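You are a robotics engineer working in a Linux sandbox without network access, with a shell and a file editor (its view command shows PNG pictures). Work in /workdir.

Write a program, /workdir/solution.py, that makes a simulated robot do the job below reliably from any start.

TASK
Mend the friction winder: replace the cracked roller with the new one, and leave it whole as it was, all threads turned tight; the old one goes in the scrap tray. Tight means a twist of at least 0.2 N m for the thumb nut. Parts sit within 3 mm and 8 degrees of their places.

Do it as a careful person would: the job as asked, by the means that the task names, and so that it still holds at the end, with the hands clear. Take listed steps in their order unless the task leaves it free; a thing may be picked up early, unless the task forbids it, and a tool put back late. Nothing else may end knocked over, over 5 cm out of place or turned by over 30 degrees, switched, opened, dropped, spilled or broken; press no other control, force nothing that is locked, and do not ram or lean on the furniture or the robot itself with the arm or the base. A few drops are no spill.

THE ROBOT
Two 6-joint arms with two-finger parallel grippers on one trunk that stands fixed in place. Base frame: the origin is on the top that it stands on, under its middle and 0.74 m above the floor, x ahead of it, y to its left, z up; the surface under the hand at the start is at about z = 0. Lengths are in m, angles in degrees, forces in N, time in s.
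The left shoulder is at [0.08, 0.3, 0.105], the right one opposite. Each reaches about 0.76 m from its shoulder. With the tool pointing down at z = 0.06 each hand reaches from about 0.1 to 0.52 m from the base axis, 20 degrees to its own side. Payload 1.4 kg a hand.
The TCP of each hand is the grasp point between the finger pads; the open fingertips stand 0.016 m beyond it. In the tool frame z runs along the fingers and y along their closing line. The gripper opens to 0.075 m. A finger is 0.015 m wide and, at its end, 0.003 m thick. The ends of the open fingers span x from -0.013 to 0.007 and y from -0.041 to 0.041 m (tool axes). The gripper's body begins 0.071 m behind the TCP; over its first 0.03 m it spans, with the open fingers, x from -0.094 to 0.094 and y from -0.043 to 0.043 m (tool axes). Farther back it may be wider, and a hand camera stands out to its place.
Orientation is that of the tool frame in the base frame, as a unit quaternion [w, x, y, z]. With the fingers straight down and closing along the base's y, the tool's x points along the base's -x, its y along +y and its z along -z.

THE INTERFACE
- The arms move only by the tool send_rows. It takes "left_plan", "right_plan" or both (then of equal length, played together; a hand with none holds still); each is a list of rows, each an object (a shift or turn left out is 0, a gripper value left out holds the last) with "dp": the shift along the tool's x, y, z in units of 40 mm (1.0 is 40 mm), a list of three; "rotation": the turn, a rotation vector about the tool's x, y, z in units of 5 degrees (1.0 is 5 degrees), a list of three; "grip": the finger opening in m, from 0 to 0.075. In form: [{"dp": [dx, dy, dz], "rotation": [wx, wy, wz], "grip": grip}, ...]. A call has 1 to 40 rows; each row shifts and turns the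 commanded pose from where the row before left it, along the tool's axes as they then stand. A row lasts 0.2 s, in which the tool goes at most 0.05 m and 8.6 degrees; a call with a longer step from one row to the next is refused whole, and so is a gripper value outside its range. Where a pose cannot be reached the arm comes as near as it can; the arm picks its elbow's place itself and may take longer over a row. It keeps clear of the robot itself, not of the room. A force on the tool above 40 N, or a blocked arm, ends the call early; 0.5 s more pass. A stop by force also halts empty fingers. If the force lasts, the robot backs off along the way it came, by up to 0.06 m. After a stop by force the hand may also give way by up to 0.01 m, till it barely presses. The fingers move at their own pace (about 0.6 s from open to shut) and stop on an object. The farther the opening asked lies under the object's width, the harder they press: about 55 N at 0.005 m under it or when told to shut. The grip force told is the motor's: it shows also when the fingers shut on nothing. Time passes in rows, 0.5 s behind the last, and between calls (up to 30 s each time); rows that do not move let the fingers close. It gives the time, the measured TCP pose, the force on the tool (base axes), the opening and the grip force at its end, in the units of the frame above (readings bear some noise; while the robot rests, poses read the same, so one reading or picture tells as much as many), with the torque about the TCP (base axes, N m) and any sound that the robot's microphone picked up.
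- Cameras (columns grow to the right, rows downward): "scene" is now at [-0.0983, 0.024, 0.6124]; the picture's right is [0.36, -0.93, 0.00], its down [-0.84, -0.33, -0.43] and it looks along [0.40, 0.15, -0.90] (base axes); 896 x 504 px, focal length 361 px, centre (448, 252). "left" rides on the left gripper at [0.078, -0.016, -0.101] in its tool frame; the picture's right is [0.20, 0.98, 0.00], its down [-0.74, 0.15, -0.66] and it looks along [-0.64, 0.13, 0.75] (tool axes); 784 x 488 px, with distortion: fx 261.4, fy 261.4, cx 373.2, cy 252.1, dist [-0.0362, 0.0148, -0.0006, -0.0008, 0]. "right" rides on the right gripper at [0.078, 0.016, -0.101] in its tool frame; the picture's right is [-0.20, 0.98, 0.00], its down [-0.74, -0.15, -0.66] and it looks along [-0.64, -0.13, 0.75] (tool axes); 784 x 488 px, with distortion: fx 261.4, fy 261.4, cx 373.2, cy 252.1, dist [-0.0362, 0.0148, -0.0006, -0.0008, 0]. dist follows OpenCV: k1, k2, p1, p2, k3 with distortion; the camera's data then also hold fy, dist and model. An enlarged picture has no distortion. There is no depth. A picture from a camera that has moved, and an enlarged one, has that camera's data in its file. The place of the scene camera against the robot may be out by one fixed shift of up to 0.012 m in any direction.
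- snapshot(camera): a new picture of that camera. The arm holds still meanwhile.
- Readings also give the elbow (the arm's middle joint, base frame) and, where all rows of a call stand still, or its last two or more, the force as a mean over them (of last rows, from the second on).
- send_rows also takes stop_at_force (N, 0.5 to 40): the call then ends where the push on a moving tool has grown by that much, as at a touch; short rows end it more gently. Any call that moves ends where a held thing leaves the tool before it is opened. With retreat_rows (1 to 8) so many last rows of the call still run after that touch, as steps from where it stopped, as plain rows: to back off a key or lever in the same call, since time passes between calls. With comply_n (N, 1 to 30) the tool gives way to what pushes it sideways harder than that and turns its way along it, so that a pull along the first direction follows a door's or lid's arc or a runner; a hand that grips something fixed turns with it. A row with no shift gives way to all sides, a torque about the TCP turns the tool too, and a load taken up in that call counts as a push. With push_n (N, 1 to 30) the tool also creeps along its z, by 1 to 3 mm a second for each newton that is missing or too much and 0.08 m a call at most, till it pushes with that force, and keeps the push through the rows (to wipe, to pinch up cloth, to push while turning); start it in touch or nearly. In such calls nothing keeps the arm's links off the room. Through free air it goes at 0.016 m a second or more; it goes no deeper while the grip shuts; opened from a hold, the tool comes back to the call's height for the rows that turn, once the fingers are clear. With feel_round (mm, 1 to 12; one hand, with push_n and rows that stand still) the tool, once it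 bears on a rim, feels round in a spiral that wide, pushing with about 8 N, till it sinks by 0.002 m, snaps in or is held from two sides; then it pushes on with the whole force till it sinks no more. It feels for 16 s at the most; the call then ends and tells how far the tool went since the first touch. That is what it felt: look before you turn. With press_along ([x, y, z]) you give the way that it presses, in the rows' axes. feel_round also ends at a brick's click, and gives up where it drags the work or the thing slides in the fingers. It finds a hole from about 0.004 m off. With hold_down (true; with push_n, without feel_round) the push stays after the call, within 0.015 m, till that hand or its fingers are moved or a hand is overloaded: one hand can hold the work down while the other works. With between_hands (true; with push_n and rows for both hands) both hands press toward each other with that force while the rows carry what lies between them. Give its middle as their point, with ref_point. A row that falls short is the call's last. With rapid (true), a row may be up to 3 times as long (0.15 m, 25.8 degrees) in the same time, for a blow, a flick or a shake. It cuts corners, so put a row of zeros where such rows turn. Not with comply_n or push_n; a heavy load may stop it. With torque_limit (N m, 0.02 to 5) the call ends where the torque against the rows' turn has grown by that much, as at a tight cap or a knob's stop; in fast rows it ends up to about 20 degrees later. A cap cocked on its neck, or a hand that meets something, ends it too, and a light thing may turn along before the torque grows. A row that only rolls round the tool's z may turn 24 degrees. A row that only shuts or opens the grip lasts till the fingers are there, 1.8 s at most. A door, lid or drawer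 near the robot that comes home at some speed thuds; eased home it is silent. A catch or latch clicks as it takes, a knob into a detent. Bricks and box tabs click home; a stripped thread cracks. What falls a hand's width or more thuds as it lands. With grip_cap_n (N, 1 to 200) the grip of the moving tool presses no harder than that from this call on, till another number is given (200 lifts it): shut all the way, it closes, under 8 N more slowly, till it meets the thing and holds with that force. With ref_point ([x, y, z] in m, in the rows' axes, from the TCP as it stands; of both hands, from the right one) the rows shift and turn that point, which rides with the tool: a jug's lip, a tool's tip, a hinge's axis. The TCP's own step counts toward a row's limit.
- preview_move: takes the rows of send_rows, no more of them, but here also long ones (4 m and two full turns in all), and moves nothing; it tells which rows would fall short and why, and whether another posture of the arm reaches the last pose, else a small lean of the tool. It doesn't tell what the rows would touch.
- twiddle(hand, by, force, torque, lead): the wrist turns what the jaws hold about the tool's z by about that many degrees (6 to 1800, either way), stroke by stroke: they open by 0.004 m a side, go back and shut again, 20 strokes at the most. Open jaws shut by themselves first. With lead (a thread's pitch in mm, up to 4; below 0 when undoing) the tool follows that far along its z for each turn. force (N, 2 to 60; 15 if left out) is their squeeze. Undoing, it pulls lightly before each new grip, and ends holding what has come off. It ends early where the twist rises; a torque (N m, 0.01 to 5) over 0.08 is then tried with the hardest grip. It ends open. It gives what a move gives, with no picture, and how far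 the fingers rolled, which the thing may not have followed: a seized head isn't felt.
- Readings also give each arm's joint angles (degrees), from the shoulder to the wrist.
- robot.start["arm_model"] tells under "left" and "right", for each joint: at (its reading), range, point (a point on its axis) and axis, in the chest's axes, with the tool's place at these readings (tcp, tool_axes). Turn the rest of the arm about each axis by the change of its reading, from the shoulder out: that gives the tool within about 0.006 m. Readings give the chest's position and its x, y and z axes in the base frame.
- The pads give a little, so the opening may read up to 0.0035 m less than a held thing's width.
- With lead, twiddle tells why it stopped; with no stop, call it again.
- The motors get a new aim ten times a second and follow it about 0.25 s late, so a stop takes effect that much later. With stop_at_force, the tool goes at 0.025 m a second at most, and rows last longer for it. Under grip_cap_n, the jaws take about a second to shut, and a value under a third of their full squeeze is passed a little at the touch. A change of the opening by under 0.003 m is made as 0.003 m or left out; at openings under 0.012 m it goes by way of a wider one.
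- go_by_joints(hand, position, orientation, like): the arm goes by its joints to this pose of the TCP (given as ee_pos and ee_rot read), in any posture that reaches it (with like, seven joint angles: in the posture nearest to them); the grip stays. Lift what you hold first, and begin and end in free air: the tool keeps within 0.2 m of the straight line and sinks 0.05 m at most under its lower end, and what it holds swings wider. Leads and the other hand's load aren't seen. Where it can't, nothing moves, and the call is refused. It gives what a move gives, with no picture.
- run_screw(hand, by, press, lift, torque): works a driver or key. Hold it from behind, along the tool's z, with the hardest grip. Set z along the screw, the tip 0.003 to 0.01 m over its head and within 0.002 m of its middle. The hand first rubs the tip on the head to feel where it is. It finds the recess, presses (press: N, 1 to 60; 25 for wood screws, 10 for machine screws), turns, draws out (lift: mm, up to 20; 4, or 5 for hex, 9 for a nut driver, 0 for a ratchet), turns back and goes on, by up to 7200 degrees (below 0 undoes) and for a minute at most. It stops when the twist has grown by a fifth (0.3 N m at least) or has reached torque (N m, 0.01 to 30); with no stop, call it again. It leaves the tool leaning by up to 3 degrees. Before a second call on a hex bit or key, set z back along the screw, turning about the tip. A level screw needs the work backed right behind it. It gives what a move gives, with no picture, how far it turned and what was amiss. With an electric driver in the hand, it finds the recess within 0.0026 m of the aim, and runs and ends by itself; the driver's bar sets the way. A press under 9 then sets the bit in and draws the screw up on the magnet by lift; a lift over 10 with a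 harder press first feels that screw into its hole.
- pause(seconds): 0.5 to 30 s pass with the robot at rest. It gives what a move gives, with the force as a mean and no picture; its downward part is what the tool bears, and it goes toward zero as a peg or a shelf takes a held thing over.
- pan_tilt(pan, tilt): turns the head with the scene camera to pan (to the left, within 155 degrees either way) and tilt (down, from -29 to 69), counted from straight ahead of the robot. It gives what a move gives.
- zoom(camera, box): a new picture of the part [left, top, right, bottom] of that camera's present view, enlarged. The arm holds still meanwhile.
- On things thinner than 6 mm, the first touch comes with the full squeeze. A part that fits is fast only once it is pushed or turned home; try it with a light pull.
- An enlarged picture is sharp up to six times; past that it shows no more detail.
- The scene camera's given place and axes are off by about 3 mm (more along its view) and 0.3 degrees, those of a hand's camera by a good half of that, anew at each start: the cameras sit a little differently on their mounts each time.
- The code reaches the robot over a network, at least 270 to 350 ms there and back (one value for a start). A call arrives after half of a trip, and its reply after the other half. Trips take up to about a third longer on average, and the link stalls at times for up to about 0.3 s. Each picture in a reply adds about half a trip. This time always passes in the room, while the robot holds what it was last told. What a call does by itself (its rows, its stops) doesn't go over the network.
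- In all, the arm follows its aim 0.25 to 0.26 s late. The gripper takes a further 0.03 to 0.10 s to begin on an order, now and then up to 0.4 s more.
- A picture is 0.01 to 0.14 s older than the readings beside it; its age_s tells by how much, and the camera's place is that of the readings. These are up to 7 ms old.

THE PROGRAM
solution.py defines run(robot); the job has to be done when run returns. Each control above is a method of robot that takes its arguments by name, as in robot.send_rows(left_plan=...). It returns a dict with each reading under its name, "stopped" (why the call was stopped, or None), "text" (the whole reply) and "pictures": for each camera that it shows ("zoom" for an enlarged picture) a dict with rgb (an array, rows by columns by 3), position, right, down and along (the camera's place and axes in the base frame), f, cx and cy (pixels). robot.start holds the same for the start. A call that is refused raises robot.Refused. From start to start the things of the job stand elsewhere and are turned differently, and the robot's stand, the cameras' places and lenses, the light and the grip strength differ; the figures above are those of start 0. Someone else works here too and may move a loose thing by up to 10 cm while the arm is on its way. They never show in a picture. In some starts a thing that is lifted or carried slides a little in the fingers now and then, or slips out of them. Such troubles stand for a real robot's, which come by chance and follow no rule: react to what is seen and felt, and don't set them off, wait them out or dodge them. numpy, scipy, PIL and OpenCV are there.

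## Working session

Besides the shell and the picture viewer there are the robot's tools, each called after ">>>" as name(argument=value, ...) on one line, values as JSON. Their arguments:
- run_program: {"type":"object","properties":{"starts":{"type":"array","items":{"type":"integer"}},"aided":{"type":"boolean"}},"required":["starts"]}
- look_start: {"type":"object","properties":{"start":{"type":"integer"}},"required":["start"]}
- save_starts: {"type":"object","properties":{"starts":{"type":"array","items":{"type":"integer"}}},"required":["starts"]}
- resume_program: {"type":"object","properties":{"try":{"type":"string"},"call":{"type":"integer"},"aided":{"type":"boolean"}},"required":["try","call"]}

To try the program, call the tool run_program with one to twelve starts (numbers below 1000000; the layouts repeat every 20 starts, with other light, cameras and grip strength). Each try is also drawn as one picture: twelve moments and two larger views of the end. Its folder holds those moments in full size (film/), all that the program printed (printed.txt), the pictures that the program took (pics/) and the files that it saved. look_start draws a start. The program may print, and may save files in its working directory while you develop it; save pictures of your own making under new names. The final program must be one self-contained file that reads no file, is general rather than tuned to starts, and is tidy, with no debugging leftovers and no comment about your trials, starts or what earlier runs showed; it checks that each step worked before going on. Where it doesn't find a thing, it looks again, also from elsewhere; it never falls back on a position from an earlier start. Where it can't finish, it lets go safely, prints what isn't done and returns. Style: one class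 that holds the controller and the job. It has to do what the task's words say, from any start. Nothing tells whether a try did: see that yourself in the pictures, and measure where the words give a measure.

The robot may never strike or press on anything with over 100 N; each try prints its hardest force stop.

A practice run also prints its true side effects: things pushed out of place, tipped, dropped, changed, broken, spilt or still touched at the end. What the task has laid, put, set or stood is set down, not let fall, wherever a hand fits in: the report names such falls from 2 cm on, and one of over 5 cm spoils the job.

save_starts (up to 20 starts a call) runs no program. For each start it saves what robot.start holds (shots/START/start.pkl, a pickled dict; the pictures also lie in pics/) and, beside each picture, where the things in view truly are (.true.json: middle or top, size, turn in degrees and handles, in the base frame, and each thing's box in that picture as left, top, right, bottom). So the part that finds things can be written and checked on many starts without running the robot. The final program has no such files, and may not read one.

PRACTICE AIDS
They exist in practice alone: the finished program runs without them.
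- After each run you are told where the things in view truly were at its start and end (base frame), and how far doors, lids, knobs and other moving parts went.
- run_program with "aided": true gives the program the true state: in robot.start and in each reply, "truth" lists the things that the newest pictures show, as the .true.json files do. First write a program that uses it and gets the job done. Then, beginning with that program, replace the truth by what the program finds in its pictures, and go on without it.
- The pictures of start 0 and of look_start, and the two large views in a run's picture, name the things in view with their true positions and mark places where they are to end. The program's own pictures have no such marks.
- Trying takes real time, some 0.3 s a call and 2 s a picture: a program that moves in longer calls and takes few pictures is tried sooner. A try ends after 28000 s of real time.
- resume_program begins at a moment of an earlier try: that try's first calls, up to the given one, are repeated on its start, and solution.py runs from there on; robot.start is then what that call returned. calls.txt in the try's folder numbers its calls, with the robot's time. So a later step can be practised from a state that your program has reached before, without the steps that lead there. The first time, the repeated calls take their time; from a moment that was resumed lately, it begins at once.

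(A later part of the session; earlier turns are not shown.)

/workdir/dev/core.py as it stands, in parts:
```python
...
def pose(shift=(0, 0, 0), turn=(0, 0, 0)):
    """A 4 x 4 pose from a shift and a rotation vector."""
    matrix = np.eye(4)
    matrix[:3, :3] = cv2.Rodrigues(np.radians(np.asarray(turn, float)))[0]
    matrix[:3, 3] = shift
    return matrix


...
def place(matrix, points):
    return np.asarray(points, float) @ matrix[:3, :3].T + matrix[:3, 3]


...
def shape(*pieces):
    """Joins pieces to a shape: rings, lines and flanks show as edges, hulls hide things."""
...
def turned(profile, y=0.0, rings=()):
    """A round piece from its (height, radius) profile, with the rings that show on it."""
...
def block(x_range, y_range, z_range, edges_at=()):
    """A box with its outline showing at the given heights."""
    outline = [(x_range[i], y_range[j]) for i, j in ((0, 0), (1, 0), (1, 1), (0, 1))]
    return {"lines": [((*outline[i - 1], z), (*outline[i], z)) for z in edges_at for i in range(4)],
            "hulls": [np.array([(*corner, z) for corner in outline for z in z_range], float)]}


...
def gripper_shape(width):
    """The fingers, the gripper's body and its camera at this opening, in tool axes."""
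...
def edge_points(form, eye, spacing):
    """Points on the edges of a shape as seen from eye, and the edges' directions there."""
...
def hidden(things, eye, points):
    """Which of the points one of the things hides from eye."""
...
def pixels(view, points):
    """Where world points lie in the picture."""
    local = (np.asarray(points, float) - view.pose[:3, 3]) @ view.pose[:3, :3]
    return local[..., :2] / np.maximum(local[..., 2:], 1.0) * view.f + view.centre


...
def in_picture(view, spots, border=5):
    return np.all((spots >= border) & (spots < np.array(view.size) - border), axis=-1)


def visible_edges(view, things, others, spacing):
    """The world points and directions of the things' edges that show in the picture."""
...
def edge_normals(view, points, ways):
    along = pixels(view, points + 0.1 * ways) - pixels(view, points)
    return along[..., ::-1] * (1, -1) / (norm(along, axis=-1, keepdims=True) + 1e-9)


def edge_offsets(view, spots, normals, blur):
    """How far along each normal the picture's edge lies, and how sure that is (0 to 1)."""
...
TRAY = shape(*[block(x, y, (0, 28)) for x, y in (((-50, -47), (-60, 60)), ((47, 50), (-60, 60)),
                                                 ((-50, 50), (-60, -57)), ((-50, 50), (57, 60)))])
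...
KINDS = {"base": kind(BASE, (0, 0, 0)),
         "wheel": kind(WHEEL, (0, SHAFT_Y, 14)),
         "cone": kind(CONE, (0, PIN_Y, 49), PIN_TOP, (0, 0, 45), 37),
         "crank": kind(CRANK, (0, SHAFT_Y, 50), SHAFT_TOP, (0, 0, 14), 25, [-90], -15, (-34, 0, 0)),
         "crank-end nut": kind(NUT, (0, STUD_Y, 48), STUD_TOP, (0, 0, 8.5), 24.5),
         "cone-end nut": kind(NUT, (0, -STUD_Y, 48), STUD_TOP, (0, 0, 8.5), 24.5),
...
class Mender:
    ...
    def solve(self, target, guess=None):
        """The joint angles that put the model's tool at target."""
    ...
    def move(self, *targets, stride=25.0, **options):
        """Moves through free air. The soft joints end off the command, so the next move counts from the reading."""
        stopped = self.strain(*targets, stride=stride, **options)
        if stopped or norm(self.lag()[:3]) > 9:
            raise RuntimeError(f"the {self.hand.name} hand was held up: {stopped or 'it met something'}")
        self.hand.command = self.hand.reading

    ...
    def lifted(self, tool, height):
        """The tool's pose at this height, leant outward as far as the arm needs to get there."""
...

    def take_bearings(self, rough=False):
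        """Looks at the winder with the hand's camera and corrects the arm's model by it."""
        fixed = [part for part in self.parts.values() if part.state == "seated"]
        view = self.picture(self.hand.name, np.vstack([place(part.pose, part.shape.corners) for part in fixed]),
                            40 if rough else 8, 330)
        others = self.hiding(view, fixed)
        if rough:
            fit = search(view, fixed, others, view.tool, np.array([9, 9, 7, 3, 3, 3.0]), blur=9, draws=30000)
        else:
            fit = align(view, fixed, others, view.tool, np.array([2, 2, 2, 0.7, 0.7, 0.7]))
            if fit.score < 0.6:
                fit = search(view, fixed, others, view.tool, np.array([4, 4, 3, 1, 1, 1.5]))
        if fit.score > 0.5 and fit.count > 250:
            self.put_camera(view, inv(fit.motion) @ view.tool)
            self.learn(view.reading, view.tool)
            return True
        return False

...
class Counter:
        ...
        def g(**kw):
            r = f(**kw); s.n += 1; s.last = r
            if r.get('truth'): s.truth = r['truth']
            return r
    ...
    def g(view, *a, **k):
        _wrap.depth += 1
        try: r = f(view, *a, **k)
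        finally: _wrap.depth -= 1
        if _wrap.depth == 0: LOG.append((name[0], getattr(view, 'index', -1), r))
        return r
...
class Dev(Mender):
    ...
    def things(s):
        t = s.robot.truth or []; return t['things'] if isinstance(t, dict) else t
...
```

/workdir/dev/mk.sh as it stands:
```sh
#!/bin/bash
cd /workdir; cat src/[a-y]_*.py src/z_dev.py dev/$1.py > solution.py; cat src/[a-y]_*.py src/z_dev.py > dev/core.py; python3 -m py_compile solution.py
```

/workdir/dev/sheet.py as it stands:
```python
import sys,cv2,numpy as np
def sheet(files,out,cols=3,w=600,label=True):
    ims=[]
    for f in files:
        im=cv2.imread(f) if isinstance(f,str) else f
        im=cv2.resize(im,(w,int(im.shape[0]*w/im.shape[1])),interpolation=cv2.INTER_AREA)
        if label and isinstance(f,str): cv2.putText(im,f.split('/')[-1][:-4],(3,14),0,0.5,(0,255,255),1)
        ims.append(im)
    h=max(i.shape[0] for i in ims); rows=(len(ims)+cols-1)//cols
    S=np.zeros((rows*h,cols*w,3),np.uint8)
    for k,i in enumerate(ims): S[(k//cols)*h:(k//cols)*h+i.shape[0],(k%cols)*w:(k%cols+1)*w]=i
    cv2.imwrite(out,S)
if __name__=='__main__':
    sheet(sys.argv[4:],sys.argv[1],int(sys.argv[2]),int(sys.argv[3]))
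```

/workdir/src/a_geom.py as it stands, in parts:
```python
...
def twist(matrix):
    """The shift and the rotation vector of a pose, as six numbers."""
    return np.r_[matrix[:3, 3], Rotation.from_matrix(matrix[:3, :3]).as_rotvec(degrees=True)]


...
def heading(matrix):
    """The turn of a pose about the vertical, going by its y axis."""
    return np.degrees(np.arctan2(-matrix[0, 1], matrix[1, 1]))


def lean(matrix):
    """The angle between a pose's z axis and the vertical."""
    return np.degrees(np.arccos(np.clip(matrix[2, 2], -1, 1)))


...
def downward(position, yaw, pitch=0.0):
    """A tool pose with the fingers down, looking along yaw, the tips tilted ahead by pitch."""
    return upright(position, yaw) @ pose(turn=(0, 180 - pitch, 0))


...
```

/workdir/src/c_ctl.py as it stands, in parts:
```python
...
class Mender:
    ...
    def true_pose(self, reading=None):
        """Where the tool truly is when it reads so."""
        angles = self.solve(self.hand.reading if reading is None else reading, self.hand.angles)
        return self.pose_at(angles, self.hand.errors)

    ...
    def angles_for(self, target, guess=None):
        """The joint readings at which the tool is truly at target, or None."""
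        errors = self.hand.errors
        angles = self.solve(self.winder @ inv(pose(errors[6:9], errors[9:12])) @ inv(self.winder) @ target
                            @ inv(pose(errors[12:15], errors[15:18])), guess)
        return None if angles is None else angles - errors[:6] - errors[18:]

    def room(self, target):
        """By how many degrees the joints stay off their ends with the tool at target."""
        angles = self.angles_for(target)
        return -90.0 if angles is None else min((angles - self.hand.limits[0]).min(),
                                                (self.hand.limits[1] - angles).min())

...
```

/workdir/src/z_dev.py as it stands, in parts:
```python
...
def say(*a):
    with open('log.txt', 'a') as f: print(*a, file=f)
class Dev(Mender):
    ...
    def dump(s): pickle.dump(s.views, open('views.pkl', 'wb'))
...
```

View /tmp/s.png

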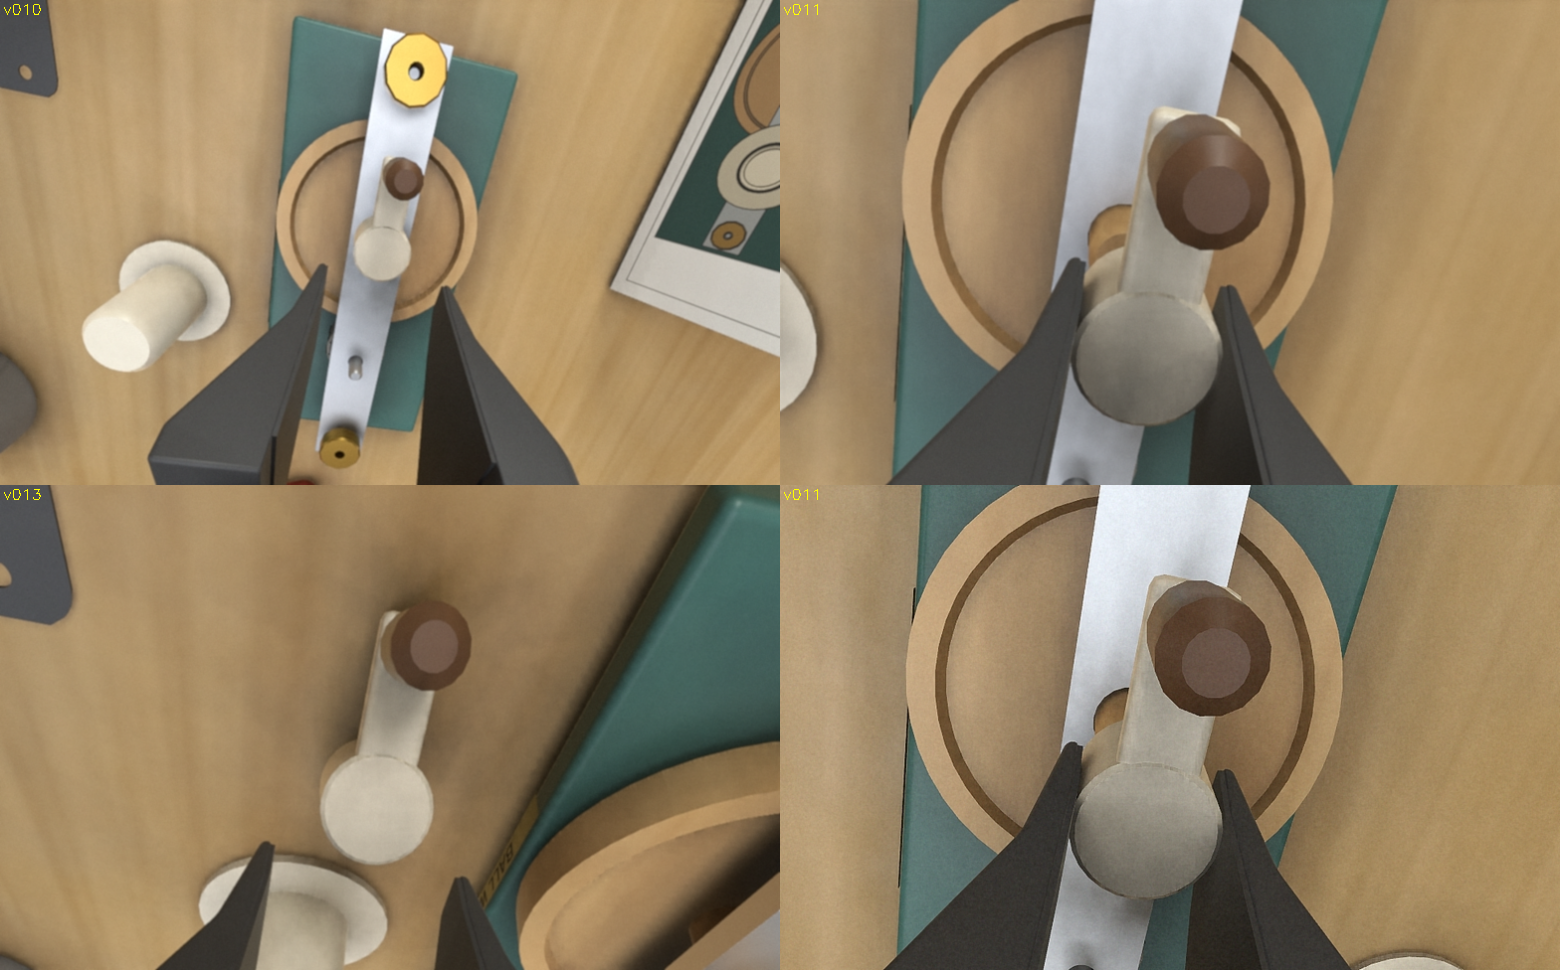

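```bash
cd /workdir/dev; cat > fitdims.py <<'EOF'
from core import *
from sheet import sheet
def load(run):
    V=pickle.load(open(f'../runs/{run}/views.pkl','rb')); out=[]
    for d in V:
        v=SimpleNamespace(**d); v.run=run
        v.rgb=cv2.imread(f'../runs/{run}/v%03d.png'%d['index'])[:,:,::-1].copy()
        v.smooth=cv2.GaussianBlur(v.rgb.astype(np.float32),(0,0),0.8)
        v.gripper=[] if v.camera=='scene' else [SimpleNamespace(shape=gripper_shape(round(v.width)),pose=v.tool,margin=-0.8)]
        v.things={n:SimpleNamespace(name=n,state=s,pose=p,in_hand=ih,shape=KINDS[n]['shape'] if n in KINDS else TRAY) for n,(s,p,ih) in v.parts.items()}
        if getattr(v,'what',(0,))[0]=='take_bearings' and v.fits:
            M=inv(v.fits[-1][1].motion); v.pose=M@v.pose; v.tool=M@v.tool; v.gripper[0].pose=v.tool
            if v.held: v.things[v.held].pose=v.tool@v.things[v.held].in_hand
        out.append(v)
    return out
def others(v,name): return v.gripper+[t for n,t in v.things.items() if n!=name and t.state!='lost']
def draw(v,things,oth,sc=1,crop=None,sp=1.0):
    P,W=visible_edges(v,things,oth,sp); uv=pixels(v,P); im=v.rgb[:,:,::-1].copy()
    if crop and len(uv):
        lo=np.maximum(uv.min(0)-crop,0).astype(int); hi=(uv.max(0)+crop).astype(int); s=max(hi-lo); im=cv2.copyMakeBorder(im,0,s,0,s,0)[lo[1]:lo[1]+s,lo[0]:lo[0]+s]; uv=uv-lo; sc=520/s
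    im=cv2.resize(im,None,fx=sc,fy=sc,interpolation=cv2.INTER_CUBIC)
    for p in uv: cv2.circle(im,(int(((p[0]+.5)*sc-.5)*16),int(((p[1]+.5)*sc-.5)*16)),16,(255,0,255),-1,cv2.LINE_AA,4)
    return im
def bundle(make,dims,items,sd=1.0,blurs=(5,4,3,3,2.5,2,2,1.5,1.5,1.2,1.2,1,1)):
    """items: [view,pose,others,spread]"""
    keys=list(dims); x0=np.array([dims[k] for k in keys],float); x=x0.copy(); n=len(x); ch=np.zeros((len(items),6))
    sd=np.array([sd.get(k,1.0) for k in keys]) if isinstance(sd,dict) else np.full(n,sd)
    for blur in blurs:
        forms=[make(SimpleNamespace(**dict(zip(keys,x+d)))) for d in np.vstack([np.zeros(n),np.eye(n)*1e-4])]
        H=np.zeros((n+6*len(items),)*2); g=np.zeros(len(H)); sc=[]
        H[:n,:n]=np.diag(1/sd**2); g[:n]=-(x-x0)/sd**2
        for i,(v,p0,oth,spread) in enumerate(items):
            at=p0@pose(ch[i,:3],ch[i,3:]); eye=place(inv(at),v.pose[:3,3]); L,W=edge_points(forms[0],eye,1.0)
            P=place(at,L); ok=in_picture(v,pixels(v,P))&~hidden([SimpleNamespace(shape=forms[0],pose=at)]+oth,v.pose[:3,3],P)
            uv=pixels(v,P[ok]); N=edge_normals(v,P[ok],W[ok]@at[:3,:3].T); e,s=edge_offsets(v,uv,N,blur); J=[]
            for f in forms[1:]:
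                L2=edge_points(f,eye,1.0)[0]; J.append(((pixels(v,place(at,L2[ok]))-uv)*N).sum(1)/1e-4 if len(L2)==len(L) else 0*e)
            for t in ch[i]+0.01*np.eye(6): J.append(((pixels(v,place(p0@pose(t[:3],t[3:]),L[ok]))-uv)*N).sum(1)/0.01)
            J=np.array(J); idx=np.r_[np.arange(n),n+6*i+np.arange(6)]; w=J*s/(1.5*blur)**2
            H[np.ix_(idx,idx)]+=w@J.T; g[idx]+=w@e; k=idx[n:]; H[k,k]+=1/np.square(spread); g[k]-=ch[i]/np.square(spread); sc.append(s.mean())
        d=np.linalg.solve(H,g); x+=d[:n]; ch+=d[n:].reshape(-1,6)
    print({k:round(float(a),2) for k,a in zip(keys,x)}); print('sd',np.sqrt(np.diag(inv(H))[:n])); print('scores',np.array(sc))
    return make(SimpleNamespace(**dict(zip(keys,x)))),[it[1]@pose(c[:3],c[3:]) for it,c in zip(items,ch)],ch
EOF
cat > u1.py <<'EOF'
from fitdims import *
def make(g):
    arm=block((-g.ax,g.ax),(11,g.ay),(g.az0,g.az))
    arm['lines']=[((s*g.ax,12,g.az),(s*g.ax,g.ay-1,g.az)) for s in (1,-1)]+[((-g.ax+1,g.ay,g.az),(g.ax-1,g.ay,g.az))]
    return shape(turned([(0,g.hr),(g.hz,g.hr)],rings=[(g.hz,g.tr)]),arm,turned([(g.az,g.kr),(g.kz,g.kr),(g.kt,g.kq)],g.ky,rings=[(g.kt,g.kq),(g.kz,g.kr)]))
dims=dict(ax=7,ay=41,az0=18,az=25,hr=13,hz=25.5,tr=13,kr=7,kz=50,kt=53,kq=4.1,ky=34)
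items=[]
for run in ['016_start0']+['017_start%d'%k for k in (1,2,7,11,14,16)]:
    for v in load(run):
        w=getattr(v,'what',(0,0)); c=v.things.get('crank')
        if w[0]=='take_bearings' and c.state=='seated' and v.index>=4: items.append([v,c.pose,others(v,'crank'),np.array([.15,.15,.15,.3,.3,1])])
        elif w[1]=='crank' and v.index==11: items.append([v,c.pose,others(v,'crank'),np.array([2,2,2,3,3,3])])
print(len(items))
form,poses,ch=bundle(make,dims,items)
print(ch[[i for i,it in enumerate(items) if it[0].index==11]])
sheet([draw(it[0],[SimpleNamespace(shape=form,pose=p)],it[2],crop=20) for it,p in zip(items,poses)][:12],'/tmp/s.png',4,390)
EOF
python3 u1.py
```

```text
35
{'ax': 6.82, 'ay': 39.66, 'az0': 18.0, 'az': 24.62, 'hr': 12.95, 'hz': 24.93, 'tr': 12.87, 'kr': 6.88, 'kz': 50.14, 'kt': 53.14, 'kq': 3.94, 'ky': 34.04}
sd [0.02 0.05 1.   0.13 0.02 0.11 0.01 0.01 0.14 0.15 0.01 0.03]
scores [0.78 0.73 0.76 0.81 0.48 0.82 0.84 0.86 0.9  0.79 0.8  0.81 0.79 0.85 0.73 0.8  0.75 0.79 0.82 0.7  0.83 0.85 0.84 0.89 0.82 0.82 0.82 0.7  0.84 0.71 0.87 0.84 0.79 0.86 0.43]
[[ 0.06 -2.06  1.39 -1.38 -0.94  0.15]
 [-0.38  0.78  0.98  1.01  0.28  0.6 ]
 [-0.49  0.4   0.47  0.75  0.72  0.61]
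 [-0.68  0.11  0.66  0.71  1.21  0.45]
 [-0.3  -0.48  1.6   0.51  0.05  0.32]
 [-0.14  2.55  0.9  -0.1   0.25  0.47]
 [-0.03 -1.58  1.69 -1.56 -0.81  0.35]]
```

View /tmp/s.png

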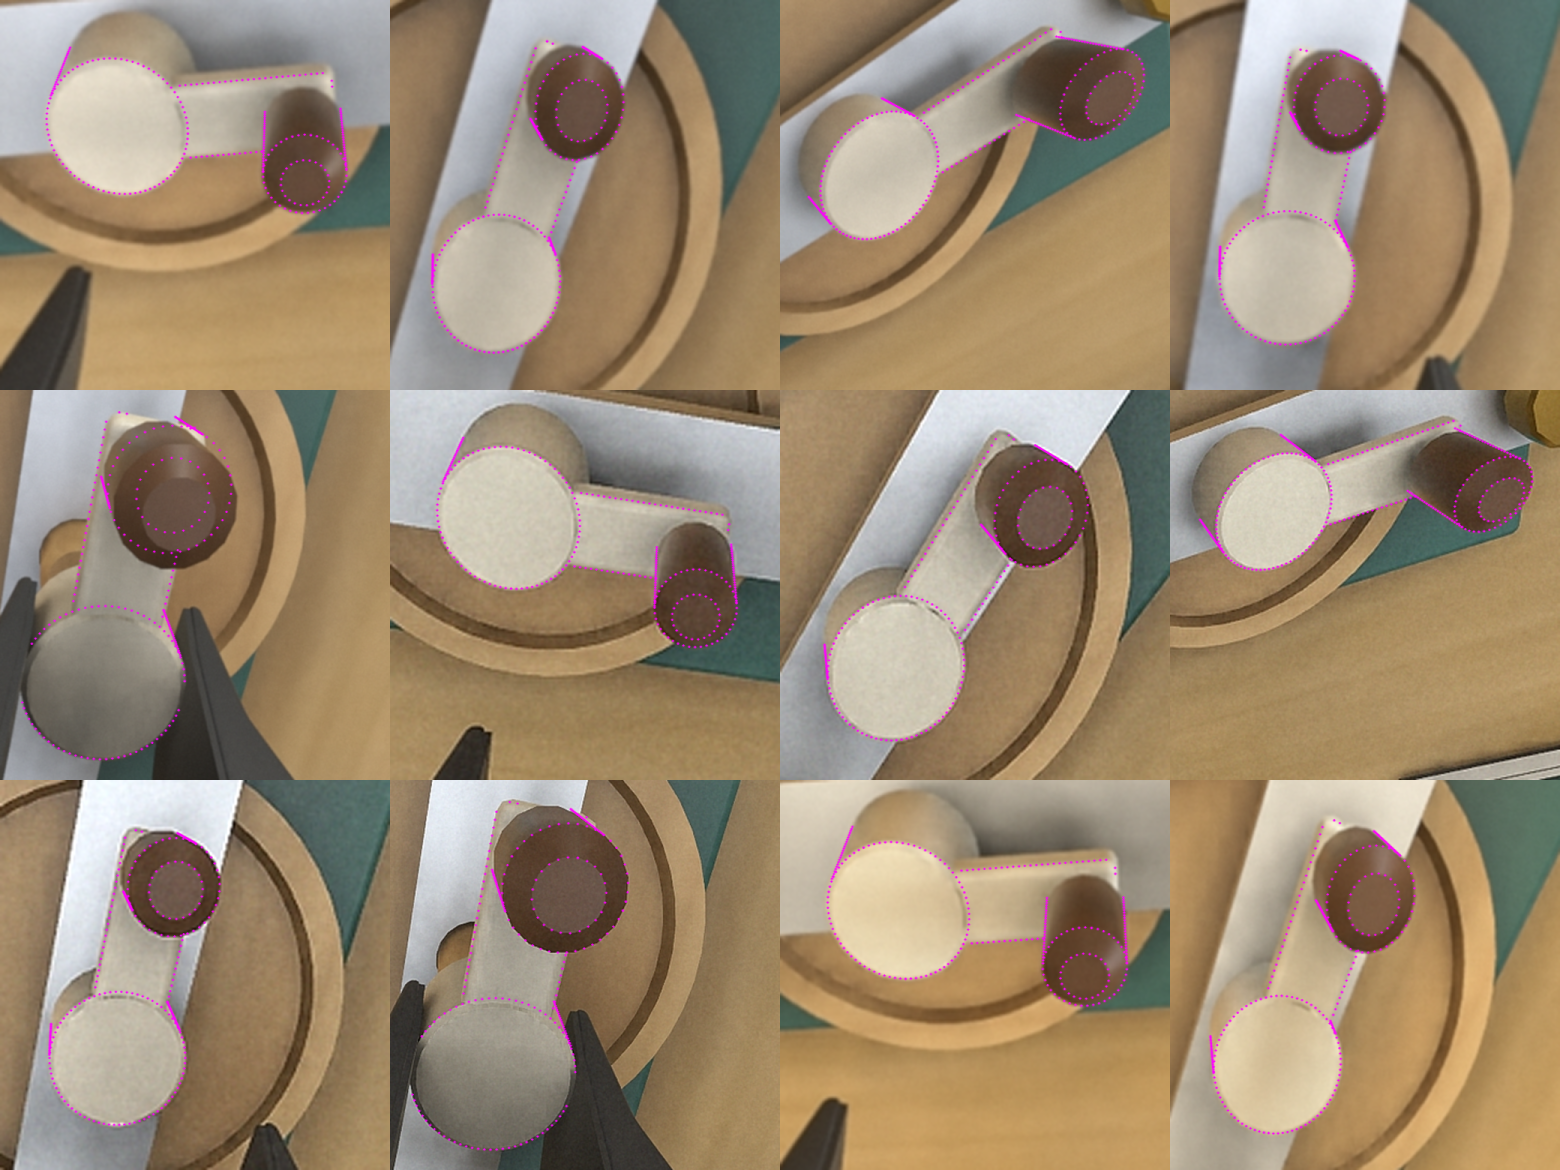

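```bash
cd /workdir; tail -22 runs/017_start16/log.txt | cut -c1-220; tail -5 runs/017_start16/calls.txt | cut -c1-600; cd dev; cat > u2.py <<'EOF'
from fitdims import *
V=load('017_start16'); v=V[-1]
print(v.tool[:3,3],heading(v.tool),180-lean(v.tool),v.angles)
s=pickle.load(open('../shots/16/start.pkl','rb')); m=s['arm_model']['left']
for k in m: print(k,m[k])
P=place(v.tool,gripper_shape(25).cloud); r=norm(P[:,:2]-(60,300),axis=1); i=np.argsort(r)[:5]; print(P[i],r[i])
EOF
python3 u2.py
```

```text
  File "solution.py", line 1160, in body
    m.park(m.parts[n]); m.checkpoint('off '+n)
    ~~~~~~^^^^^^^^^^^^
  File "solution.py", line 1141, in g
    try: r = f(s, *a, **k)
             ~^^^^^^^^^^^^
  File "solution.py", line 987, in park
    self.set_down(part, best[1])
    ~~~~~~~~~~~~~^^^^^^^^^^^^^^^
  File "solution.py", line 1141, in g
    try: r = f(s, *a, **k)
             ~^^^^^^^^^^^^
  File "solution.py", line 995, in set_down
    self.back_off(part)
    ~~~~~~~~~~~~~^^^^^^
  File "solution.py", line 837, in back_off
    self.move(raised(self.true_pose(), 12), self.hover(part, self.true_pose()), stride=12.0)
    ~~~~~~~~~^^^^^^^^^^^^^^^^^^^^^^^^^^^^^^^^^^^^^^^^^^^^^^^^^^^^^^^^^^^^^^^^^^^^^^^^^^^^^^^
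  File "solution.py", line 551, in move
    raise RuntimeError(f"the {self.hand.name} hand was held up: {stopped or 'it met something'}")
RuntimeError: the left hand was held up: it met something

61 102.3 s send_rows
62 103.6 s send_rows
63 104.8 s send_rows
64 106.3 s send_rows
65 108.2 s send_rows
[101.86 159.1   43.9 ] -14.9078940644365 20.98041083928453 [ 69.3 -31.6 145.5  59.9 108.5  51.9]
at [0.47, 5.04, 0.01, 94.71, 81.84, 89.61, 0.44]
range [[-148.0, 173.0], [-88.0, 118.0], [0.0, 0.0], [2.0, 175.0], [-88.0, 88.0], [2.0, 178.0], [-118.0, 118.0]]
point [[0.06, 0.3, -0.0409], [0.08, 0.2998, 0.0], [0.08, 0.2998, 0.0], [0.1032, 0.2996, 0.263], [0.3548, 0.2976, 0.2807], [0.3922, 0.2973, 0.2056], [0.3518, 0.2974, 0.1714]]
axis [[0.0, 0.0, -1.0], [0.0081, 1.0, 0.0], [0.0, 0.0, 0.0], [0.0081, 1.0, 0.0], [0.0081, 1.0, 0.0], [0.9996, -0.0081, -0.0277], [0.0277, 0.0065, 0.9996]]
slides [False, False, False, False, False, False, False]
tcp [0.3041, 0.2966, 0.0417]
tool_axes [[-0.9996, 0.0004, 0.0277], [0.0003, 1.0, -0.0065], [-0.0277, -0.0065, -0.9996]]
[[ 77.57 224.78 137.29]
 [ 77.67 224.75 137.33]
 [ 78.57 224.59 134.63]
 [ 79.93 224.27 133.66]
 [ 77.32 223.5  137.29]] [77.24 77.29 77.66 78.31 78.44]
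```

```bash
cd /workdir; tail -42 runs/017_start16/log.txt | head -18 | cut -c1-220; grep -n "preview" dev/*.py | head; cat > dev/y2.py <<'EOF'
def run(robot):
    m=Dev(robot); h=m.hand
    m.move(m.lifted(m.true_pose(),170)); m.move(downward((230,250,170),-15))
    out=[]
    for r in (110,130,150,170):
      for z in (25,60,110):
        for rel,pitch in ((0,0),(0,20),(0,-15),(50,0),(50,20),(-50,0),(90,0),(-90,0)):
            b=-40; t=downward((60+r*np.cos(np.radians(b)),300+r*np.sin(np.radians(b)),z),b+rel,pitch)
            st=twist(inv(h.command)@t)
            rep=robot.preview_move(left_plan=[{"dp":(st[:3]/40).tolist(),"rotation":(st[3:]/5).tolist()}])
            out.append((r,z,rel,pitch,rep['text'])); say(r,z,rel,pitch,'room %.0f'%m.room(t),repr(rep['text'][:300]))
    pickle.dump(out,open('prev.pkl','wb'))
EOF
dev/mk.sh y2
```

```text
      . 52 t88 n1 [ -0.6  24.4 106.8] y-89.1 l14.3 lag [ 0.2  1.   0.4  0.1  0.3 -0. ] Fz -0 Tz 0.02 w25.1 
 check_grasp  a v11 0.54 n106 [-1.2 -0.3 -0.8  0.3  0.4 -0.5] s v11 0.62 n105 [-0.1 -0.7 -1.8  2.   2.  -0.9] est [ -1.2  40.3 111.3] lean 2.1 err [-2.9 -3.6  1.3] true tilt 0
      . 54 t94 n19 [-110.4   28.3   44.1] y-14.6 l20.9 lag [-1.   2.3 -0.4  0.2 -0.  -0.2] Fz 2 Tz 0.03 w25.1 
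 check_grasp  a v12 0.56 n107 [-0.3  0.2  0.2 -0.5  0.4 -0.3] s v12 0.58 n106 [-0.4  0.2  0.5 -0.4  0.6 -0.2] est [-125.2   31.8   38.5] lean 33.7 err [ -2.9 -10.4   1.5] true tilt 34
 set_down crank
      . 56 t96 n3 [-110.8   28.4   35.8] y-15.0 l21.6 lag [-1.1  2.3 -1.   0.5  0.2 -0.2] Fz 2 Tz 0.01 w25.1 
      . 57 t97 n1 [-110.7   28.8   35.9] y-15.1 l21.8 lag [-1.2  1.9 -1.   0.8  0.4 -0. ] Fz 1 Tz 0.06 w25.1 
      . 58 t98 n1 [-110.6   29.    35.1] y-15.0 l21.7 lag [-1.2  1.7 -0.3  0.6  0.3 -0.2] Fz 1 Tz 0.07 w25.1 
      . 59 t100 n1 [-110.9   29.6   33.7] y-15.2 l21.4 lag [-1.   1.   0.9 -0.   0.1  0. ] Fz 1 Tz -0.01 w25.1 
  lower
      . 60 t101 n3 [-113.2   33.3   29. ] y-15.4 l21.0 lag [ 1.2 -2.8  0.4 -0.8 -0.1  0.2] Fz 0 Tz -0.03 w25.1 
      . 61 t102 n2 [-112.7   33.4   28.8] y-15.3 l21.1 lag [ 0.7 -2.8 -3.4 -0.7 -0.1  0.2] Fz 6 Tz 0.05 w25.1 
      . 62 t104 n2 [-112.9   33.1   27.6] y-15.6 l21.3 lag [ 0.8 -2.5 -6.2 -0.8  0.1  0.5] Fz 8 Tz 0.06 w25.1 
      . 63 t105 n2 [-113.3   34.3   28.3] y-15.6 l21.3 lag [ 0.3 -1.2 -0.8 -0.1  0.  -0. ] Fz -0 Tz 0.03 w25.1 
      . 64 t106 n2 [-113.2   36.6   27.8] y-15.9 l21.1 lag [ 0.3 -3.5 -0.5 -0.9 -0.1  0.3] Fz -0 Tz -0.02 w40.0 
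      . 65 t108 n5 [-116.3   45.3   60.7] y-16.8 l20.0 lag [ 3.1 -8.8  2.6 -2.4 -0.9  0.7] Fz -1 Tz -0.02 w40.0 
Traceback (most recent call last):
  File "solution.py", line 1153, in run
```

>>> run_program(starts=[16], aided=true)

```text
start 16: the program ran to its end; ended at 36 s after 98 calls; force stops 0; side effects: none; picture: runs/018_start16/film.png
truly, at the start (base frame, m): drive wheel middle [0.22, 0.17, 0.04], turned -90.0 degrees; new roller middle [0.186, 0.366, 0.015], turned -95.0 degrees; bridge bar middle [0.22, 0.14, 0.044], turned -90.0 degrees; thumb nut middle [0.22, 0.242, 0.056], turned -90.0 degrees; thumb nut middle [0.22, 0.038, 0.056], turned -90.0 degrees; winder crank middle [0.22, 0.184, 0.077], turned -90.0 degrees; yarn cone middle [0.22, 0.096, 0.086], turned -90.0 degrees; winder scrap top [0.157, -0.132, 0.004], turned -70.0 degrees; yellow t-shirt middle [0.378, -0.386, 0.032], its own corners (two of the hem, then the upper outer ends) [[0.299, -0.39, 0.001], [0.371, -0.382, 0.001], [0.427, -0.484, 0.001], [0.323, -0.309, 0.001]], the middle of its top edge [0.462, -0.408, 0.005], 20% lying open; leaflet middle [0.48, 0.291, 0.133], turned -107.0 degrees; spares tray middle [0.186, 0.366, 0.006], turned -95.0 degrees; winder base middle [0.22, 0.14, 0.032], turned -90.0 degrees; scrap tray middle [0.157, -0.132, 0.014], turned -70.0 degrees; mini skein middle [0.81, -0.3, 0.037], turned -70.0 degrees
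truly, at the end (base frame, m): drive wheel middle [0.22, 0.17, 0.04], turned -90.0 degrees; new roller middle [0.186, 0.366, 0.015], turned -95.0 degrees; bridge bar middle [0.22, 0.14, 0.044], turned -90.0 degrees; thumb nut middle [0.22, 0.242, 0.056], turned -90.0 degrees; thumb nut middle [0.22, 0.038, 0.056], turned -90.0 degrees; winder crank middle [0.22, 0.184, 0.077], turned -90.0 degrees; yarn cone middle [0.22, 0.096, 0.086], turned -90.0 degrees; winder scrap top [0.157, -0.132, 0.004], turned -70.0 degrees; yellow t-shirt middle [0.378, -0.386, 0.032], its own corners (two of the hem, then the upper outer ends) [[0.299, -0.39, 0.001], [0.371, -0.382, 0.001], [0.427, -0.484, 0.001], [0.323, -0.309, 0.001]], the middle of its top edge [0.462, -0.408, 0.005], 20% lying open; winder base middle [0.22, 0.14, 0.032], turned -90.0 degrees; spares tray middle [0.186, 0.366, 0.006], turned -95.0 degrees; leaflet middle [0.48, 0.291, 0.133], turned -107.0 degrees; scrap tray middle [0.157, -0.132, 0.014], turned -70.0 degrees; mini skein middle [0.81, -0.3, 0.037], turned -70.0 degrees
```

```bash
cd /workdir; sed -n 3,6p runs/018_start16/log.txt | cut -c1-420; python3 - <<'EOF'
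import pickle,collections
o=pickle.load(open('runs/018_start16/prev.pkl','rb'))
C=collections.defaultdict(list)
import re
for r,z,rel,p,t in o: C[re.sub(r'[-\d.]+','#',t)[:260]].append((r,z,rel,p))
for k,v in C.items(): print(repr(k),len(v),v if len(v)<50 else '')
EOF
```

```text
110 25 0 0 room 29 "left hand would fall short: row 1 (row 1: the arm would meet the robot's body; short by 0.062 m and 9.0 degrees; no clear posture reaches the last pose from here; it does with the tool turned by [19.0, 23.0, 0.0] degrees about the base axes)"
110 25 0 20 room 19 "left hand would fall short: row 1 (row 1: the arm would meet the robot's body; short by 0.083 m and 15.0 degrees; no clear posture reaches the last pose from here)"
110 25 0 -15 room 26 "left hand would fall short: row 1 (row 1: the arm would meet the robot's body; short by 0.037 m and 6.0 degrees; no clear posture reaches the last pose from here; it does with the tool turned by [10.0, 11.0, 0.0] degrees about the base axes)"
110 25 50 0 room 27 'every row is in reach'
"left hand would fall short: row # (row #: the arm would meet the robot's body; short by # m and # degrees; no clear posture reaches the last pose from here; it does with the tool turned by [#, #, #] degrees about the base axes)" 26 [(110, 25, 0, 0), (110, 25, 0, -15), (110, 25, 50, 20), (110, 25, 90, 0), (110, 60, 0, 0), (110, 60, 0, 20), (110, 60, 0, -15), (110, 60, 50, 20), (110, 60, -50, 0), (110, 60, 90, 0), (110, 60, -90, 0), (110, 110, 0, 20), (110, 110, 90, 0), (130, 25, 0, 0), (130, 25, 0, 20), (130, 25, 0, -15), (130, 25, 90, 0), (130, 25, -90, 0), (130, 60, 0, 0), (130, 60, 0, 20), (130, 110, 0, 20), (150, 25, 0, 0), (150, 25, 0, 20), (150, 60, 0, 20), (170, 25, 0, 20), (170, 60, 0, 20)]
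"left hand would fall short: row # (row #: the arm would meet the robot's body; short by # m and # degrees; no clear posture reaches the last pose from here)" 3 [(110, 25, 0, 20), (110, 25, -50, 0), (110, 25, -90, 0)]
'every row is in reach' 67 
```

```bash
cd /workdir; cat > dev/y2.py <<'EOF'
def run(robot):
    m=Dev(robot); h=m.hand
    m.move(m.lifted(m.true_pose(),170)); m.move(downward((280,230,170),-15))
    out=[]; g=np.random.default_rng(int(1000*robot.start['left_ee_pos'][0]*1000))
    while len(out)<420:
        if len(out)%4: r=g.uniform(95,195); b=g.uniform(-80,60)
        else: r=g.uniform(190,340); b=g.uniform(-95,-65)
        z=g.uniform(15,170); rel=g.uniform(-112,112); pitch=g.uniform(-25,35)
        t=downward((60+r*np.cos(np.radians(b)),300+r*np.sin(np.radians(b)),z),b+rel,pitch)
        if m.room(t)<3: continue
        st=twist(inv(h.command)@t)
        rep=robot.preview_move(left_plan=[{"dp":(st[:3]/40).tolist(),"rotation":(st[3:]/5).tolist()}])
        out.append((t,m.angles_for(t),(r,b,z,rel,pitch),rep['text']))
    pickle.dump(out,open('prev.pkl','wb'))
EOF
dev/mk.sh y2
```

```text
(no output)
```

>>> run_program(starts=[16,0], aided=true)

```text
start 16: the program ran to its end; ended at 148 s after 422 calls; force stops 0; side effects: none; picture: runs/019_start16/film.png
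truly, at the start (base frame, m): drive wheel middle [0.22, 0.17, 0.04], turned -90.0 degrees; new roller middle [0.186, 0.366, 0.015], turned -95.0 degrees; bridge bar middle [0.22, 0.14, 0.044], turned -90.0 degrees; thumb nut middle [0.22, 0.242, 0.056], turned -90.0 degrees; thumb nut middle [0.22, 0.038, 0.056], turned -90.0 degrees; winder crank middle [0.22, 0.184, 0.077], turned -90.0 degrees; yarn cone middle [0.22, 0.096, 0.086], turned -90.0 degrees; winder scrap top [0.157, -0.132, 0.004], turned -70.0 degrees; yellow t-shirt middle [0.378, -0.386, 0.032], its own corners (two of the hem, then the upper outer ends) [[0.299, -0.39, 0.001], [0.371, -0.382, 0.001], [0.427, -0.484, 0.001], [0.323, -0.309, 0.001]], the middle of its top edge [0.462, -0.408, 0.005], 20% lying open; leaflet middle [0.48, 0.291, 0.133], turned -107.0 degrees; spares tray middle [0.186, 0.366, 0.006], turned -95.0 degrees; winder base middle [0.22, 0.14, 0.032], turned -90.0 degrees; scrap tray middle [0.157, -0.132, 0.014], turned -70.0 degrees; mini skein middle [0.81, -0.3, 0.037], turned -70.0 degrees
truly, at the end (base frame, m): drive wheel middle [0.22, 0.17, 0.04], turned -90.0 degrees; new roller middle [0.186, 0.366, 0.015], turned -95.0 degrees; bridge bar middle [0.22, 0.14, 0.044], turned -90.0 degrees; thumb nut middle [0.22, 0.242, 0.056], turned -90.0 degrees; thumb nut middle [0.22, 0.038, 0.056], turned -90.0 degrees; winder crank middle [0.22, 0.184, 0.077], turned -90.0 degrees; yarn cone middle [0.22, 0.096, 0.086], turned -90.0 degrees; winder scrap top [0.157, -0.132, 0.004], turned -70.0 degrees; yellow t-shirt middle [0.378, -0.386, 0.032], its own corners (two of the hem, then the upper outer ends) [[0.299, -0.39, 0.001], [0.371, -0.382, 0.001], [0.427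, -0.484, 0.001], [0.323, -0.309, 0.001]], the middle of its top edge [0.462, -0.408, 0.005], 20% lying open; winder base middle [0.22, 0.14, 0.032], turned -90.0 degrees; leaflet middle [0.48, 0.291, 0.133], turned -107.0 degrees; spares tray middle [0.186, 0.366, 0.006], turned -95.0 degrees; scrap tray middle [0.157, -0.132, 0.014], turned -70.0 degrees; mini skein middle [0.81, -0.3, 0.037], turned -70.0 degrees

start 0: the program ran to its end; ended at 151 s after 422 calls; force stops 0; side effects: none; picture: runs/019_start0/film.png
truly, at the start (base frame, m): drive wheel middle [0.27, 0.17, 0.04], turned -90.0 degrees; new roller middle [0.205, 0.355, 0.015], turned -102.0 degrees; bridge bar middle [0.27, 0.14, 0.044], turned -90.0 degrees; thumb nut middle [0.27, 0.242, 0.056], turned -90.0 degrees; thumb nut middle [0.27, 0.038, 0.056], turned -90.0 degrees; winder crank middle [0.27, 0.184, 0.077], turned -90.0 degrees; yarn cone middle [0.27, 0.096, 0.086], turned -90.0 degrees; winder scrap top [0.236, -0.122, 0.004], turned -67.0 degrees; yellow t-shirt middle [0.428, -0.386, 0.032], its own corners (two of the hem, then the upper outer ends) [[0.349, -0.39, 0.001], [0.421, -0.382, 0.001], [0.477, -0.484, 0.001], [0.373, -0.309, 0.001]], the middle of its top edge [0.512, -0.408, 0.005], 20% lying open; leaflet middle [0.53, 0.368, 0.133], turned -90.0 degrees; winder base middle [0.27, 0.14, 0.032], turned -90.0 degrees; spares tray middle [0.205, 0.355, 0.006], turned -102.0 degrees; scrap tray middle [0.236, -0.122, 0.014], turned -67.0 degrees
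truly, at the end (base frame, m): drive wheel middle [0.27, 0.17, 0.04], turned -90.0 degrees; new roller middle [0.205, 0.355, 0.015], turned -102.0 degrees; bridge bar middle [0.27, 0.14, 0.044], turned -90.0 degrees; thumb nut middle [0.27, 0.242, 0.056], turned -90.0 degrees; thumb nut middle [0.27, 0.038, 0.056], turned -90.0 degrees; winder crank middle [0.27, 0.184, 0.077], turned -90.0 degrees; yarn cone middle [0.27, 0.096, 0.086], turned -90.0 degrees; winder scrap top [0.236, -0.122, 0.004], turned -67.0 degrees; yellow t-shirt middle [0.428, -0.386, 0.032], its own corners (two of the hem, then the upper outer ends) [[0.349, -0.39, 0.001], [0.421, -0.382, 0.001], [0.477, -0.484, 0.001], [0.373, -0.309, 0.001]], the middle of its top edge [0.512, -0.408, 0.005], 20% lying open; winder base middle [0.27, 0.14, 0.032], turned -90.0 degrees; spares tray middle [0.205, 0.355, 0.006], turned -102.0 degrees; scrap tray middle [0.236, -0.122, 0.014], turned -67.0 degrees; leaflet middle [0.53, 0.368, 0.133], turned -90.0 degrees
```

```bash
cd /workdir/dev; cat > u3.py <<'EOF'
from core import *
import collections,re
from scipy.optimize import minimize
o=sum((pickle.load(open(f'../runs/019_start{k}/prev.pkl','rb')) for k in (16,0)),[])
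C=collections.Counter(re.sub(r'[-\d.]+','#',t[3])[:200] for t in o)
for k,v in C.items(): print(v,k)
bad=np.array(['fall short' in t[3] for t in o]); T=np.array([t[0] for t in o]); Q=np.array([t[2] for t in o]); A=np.array([t[1] for t in o])
near=Q[:,0]<195
def seg(P,c,top): return np.hypot(norm(P[:,:2]-c,axis=1),np.maximum(P[:,2]-top,0))
def fit(sel,c,x0):
    def f(x): return seg(T[sel,:3,:3]@x[:3]+T[sel,:3,3],c,x[3])-x[4]
    r=minimize(lambda x:np.logaddexp(0,np.where(bad[sel],1,-1)*f(x)/2).sum(),x0,method='Powell'); d=f(r.x)
    print(r.x,r.fun,'bad',bad[sel].sum(),'of',sel.sum(),'bad with d>0',np.sort(d[bad[sel]&(d>0)]),'good with d<0',np.sort(d[~bad[sel]&(d<0)])); return f,d
f,d=fit(near,(60,300),[78,-16,-101,100,90]); print(Q[near][bad[near]&(d>4)])
print(Q[~near&bad])
EOF
python3 u3.py
```

```text
630 every row is in reach
131 left hand would fall short: row # (row #: the arm would meet the robot's body; short by # m and # degrees; no clear posture reaches the last pose from here; it does with the tool turned by [#, #, #] d
69 left hand would fall short: row # (row #: the arm would meet the robot's body; short by # m and # degrees; no clear posture reaches the last pose from here)
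1 left hand would fall short: row # (row #: joint # at its end (# is at the shoulder); short by # m and # degrees; no clear posture reaches the last pose from here; it does with the tool turned by [#, #
2 left hand would fall short: row # (row #: joint # at its end (# is at the shoulder); short by # m and # degrees; another posture of the arm reaches the last pose)
6 left hand would fall short: row # (row #: the arm would meet the robot's body; short by # m and # degrees; another posture of the arm reaches the last pose)
1 left hand would fall short: row # (row #: joint #, # at its end (# is at the shoulder); short by # m and # degrees; another posture of the arm reaches the last pose)
[ -7.3   -3.74 -86.92  98.44 140.87] 371.18734366929914 bad 156 of 635 bad with d>0 [ 0.17  0.44  1.03  1.09  1.9   2.03  2.08  2.53  2.58  2.98  3.51  4.07  4.39  4.43  4.7   5.06  6.1   6.67  7.5   7.94  9.33  9.79 16.24 16.39 16.67 17.76 23.55 24.46 24.7  31.69 45.23 94.85] good with d<0 [-37.41 -31.01 -30.14 -29.9  -22.96 -16.46 -14.13 -13.35 -13.35 -11.61 -11.4  -10.94  -6.48  -6.42  -6.21  -6.14  -5.43  -4.85  -4.78  -3.98  -2.83  -2.1   -2.06  -1.8   -1.75  -1.48  -1.41  -1.21  -0.79  -0.74  -0.49
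  -0.31]
[[ 137.74  -49.68  121.32    0.03   28.77]
 [ 138.55   55.24   32.03  -22.49   -8.47]
 [ 137.57  -70.36   73.74  -29.51    7.99]
 [ 191.2   -72.16  125.6    71.31  -23.89]
 [ 129.97  -60.2    58.67  -70.72  -18.49]
 [ 103.39   47.87   26.25   -7.66  -24.27]
 [ 147.99  -67.04   32.43  100.58   -7.79]
 [ 140.26  -78.9    88.77  -63.62  -21.63]
 [ 187.34   45.49   64.38  -12.68   24.9 ]
 [ 129.99  -12.     89.3   -14.49    8.65]
 [ 183.57   42.3    53.09  -25.73   33.09]
 [ 144.73    3.5    22.82   -3.08   -8.8 ]
 [ 191.53  -29.49   26.98  -19.2    27.73]
 [ 177.08  -27.22   67.53  -20.5    24.3 ]
 [ 105.99  -44.83  120.6   -82.57    1.53]
 [ 107.63    5.56  111.55   78.03   11.15]
 [ 178.54  -59.93   50.8   -12.89   29.79]
 [ 160.99   50.15   45.51  -32.39   17.16]
 [ 186.75   20.25   61.23  -22.88   29.69]
 [ 171.91  -20.07   51.59  -15.42   11.76]
 [ 192.56  -73.47   26.67 -100.09  -24.24]]
[[ 329.17  -87.18   25.02   55.41    6.67]
 [ 287.48  -93.61   45.33  -20.97   32.62]
 [ 329.32  -86.96   63.75   57.88   -1.46]
 [ 262.98  -92.75   59.99  -46.99  -23.13]
 [ 227.11  -84.75   32.95 -110.51    1.62]
 [ 257.91  -86.85   64.89   91.58    1.49]
 [ 282.89  -87.26   96.49  -30.56   13.43]
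 [ 309.45  -91.51  119.35  -37.47   30.72]
 [ 289.06  -93.72  130.54   32.02   27.29]
 [ 296.03  -84.55   85.5   -63.28    6.98]
 [ 196.6   -94.11   88.25  -44.46   -6.8 ]
 [ 281.03  -85.6    57.96  -66.53    6.88]
 [ 300.49  -82.95   32.6   -77.55  -13.77]
 [ 302.02  -89.2    28.08   69.46   -8.58]
 [ 281.92  -83.18   70.88   99.37   14.92]
 [ 220.28  -90.42   71.64  -38.49  -20.72]
 [ 252.32  -85.61   26.2    54.92   20.79]
 [ 270.1   -92.11  130.79  100.48   15.34]
 [ 324.69  -86.25   23.88   38.07   28.19]
 [ 237.43  -90.96   51.7   -16.9    -7.49]
 [ 230.68  -90.59   45.66    6.68   -5.18]
 [ 295.49  -91.57   93.07    9.45  -11.06]
 [ 226.33  -82.91   82.13  106.46   21.15]
 [ 223.8   -90.33   73.28  -23.01    0.96]
 [ 242.71  -90.45   29.1    43.57   25.53]
 [ 250.36  -89.44   70.92   36.95  -24.77]
 [ 319.12  -88.37  142.11 -107.37    2.51]
 [ 326.83  -87.64   48.95   79.21    6.3 ]
 [ 294.83  -91.11   15.19   45.95   12.38]
 [ 338.95  -90.12   74.87  101.43   34.25]
 [ 335.06  -86.02   47.96  -49.66  -22.84]
 [ 212.28  -70.82   23.58  -51.12  -19.59]
 [ 242.27  -86.66   21.66   34.61   10.23]
 [ 317.06  -93.22   39.18  -87.86  -24.6 ]
 [ 290.18  -84.96   31.68  -16.02   17.7 ]
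 [ 288.47  -94.7    55.56  -15.14   13.34]
 [ 282.44  -81.77   51.25  -42.84   -5.3 ]
 [ 202.99  -90.     24.84  -38.75  -24.62]
 [ 260.73  -85.61   88.53  -61.51  -17.47]
 [ 282.33  -89.64   48.09   -7.12  -20.92]
 [ 262.35  -88.59   60.33  -24.68    2.44]
 [ 266.62  -89.85   88.11   97.55    2.81]
 [ 288.51  -87.11   93.06    2.18  -11.93]
 [ 231.59  -87.49  115.   -110.63   -4.38]
 [ 218.47  -80.37  106.29  -72.42  -21.82]
 [ 231.99  -90.     96.82  -85.66   12.76]
 [ 298.18  -89.96  113.24   25.     21.7 ]
 [ 321.72  -92.98   34.61  -18.01    2.45]
 [ 258.36  -92.3    35.31   84.8    15.77]
 [ 258.47  -83.98   40.98  -78.71  -12.62]
 [ 332.91  -89.73   37.05   79.21   23.64]
 [ 243.65  -94.57   72.54   -7.23  -18.9 ]
 [ 287.1   -94.66   51.35   21.17   25.41]
 [ 239.19  -83.65   53.24  -95.77  -13.27]]
```

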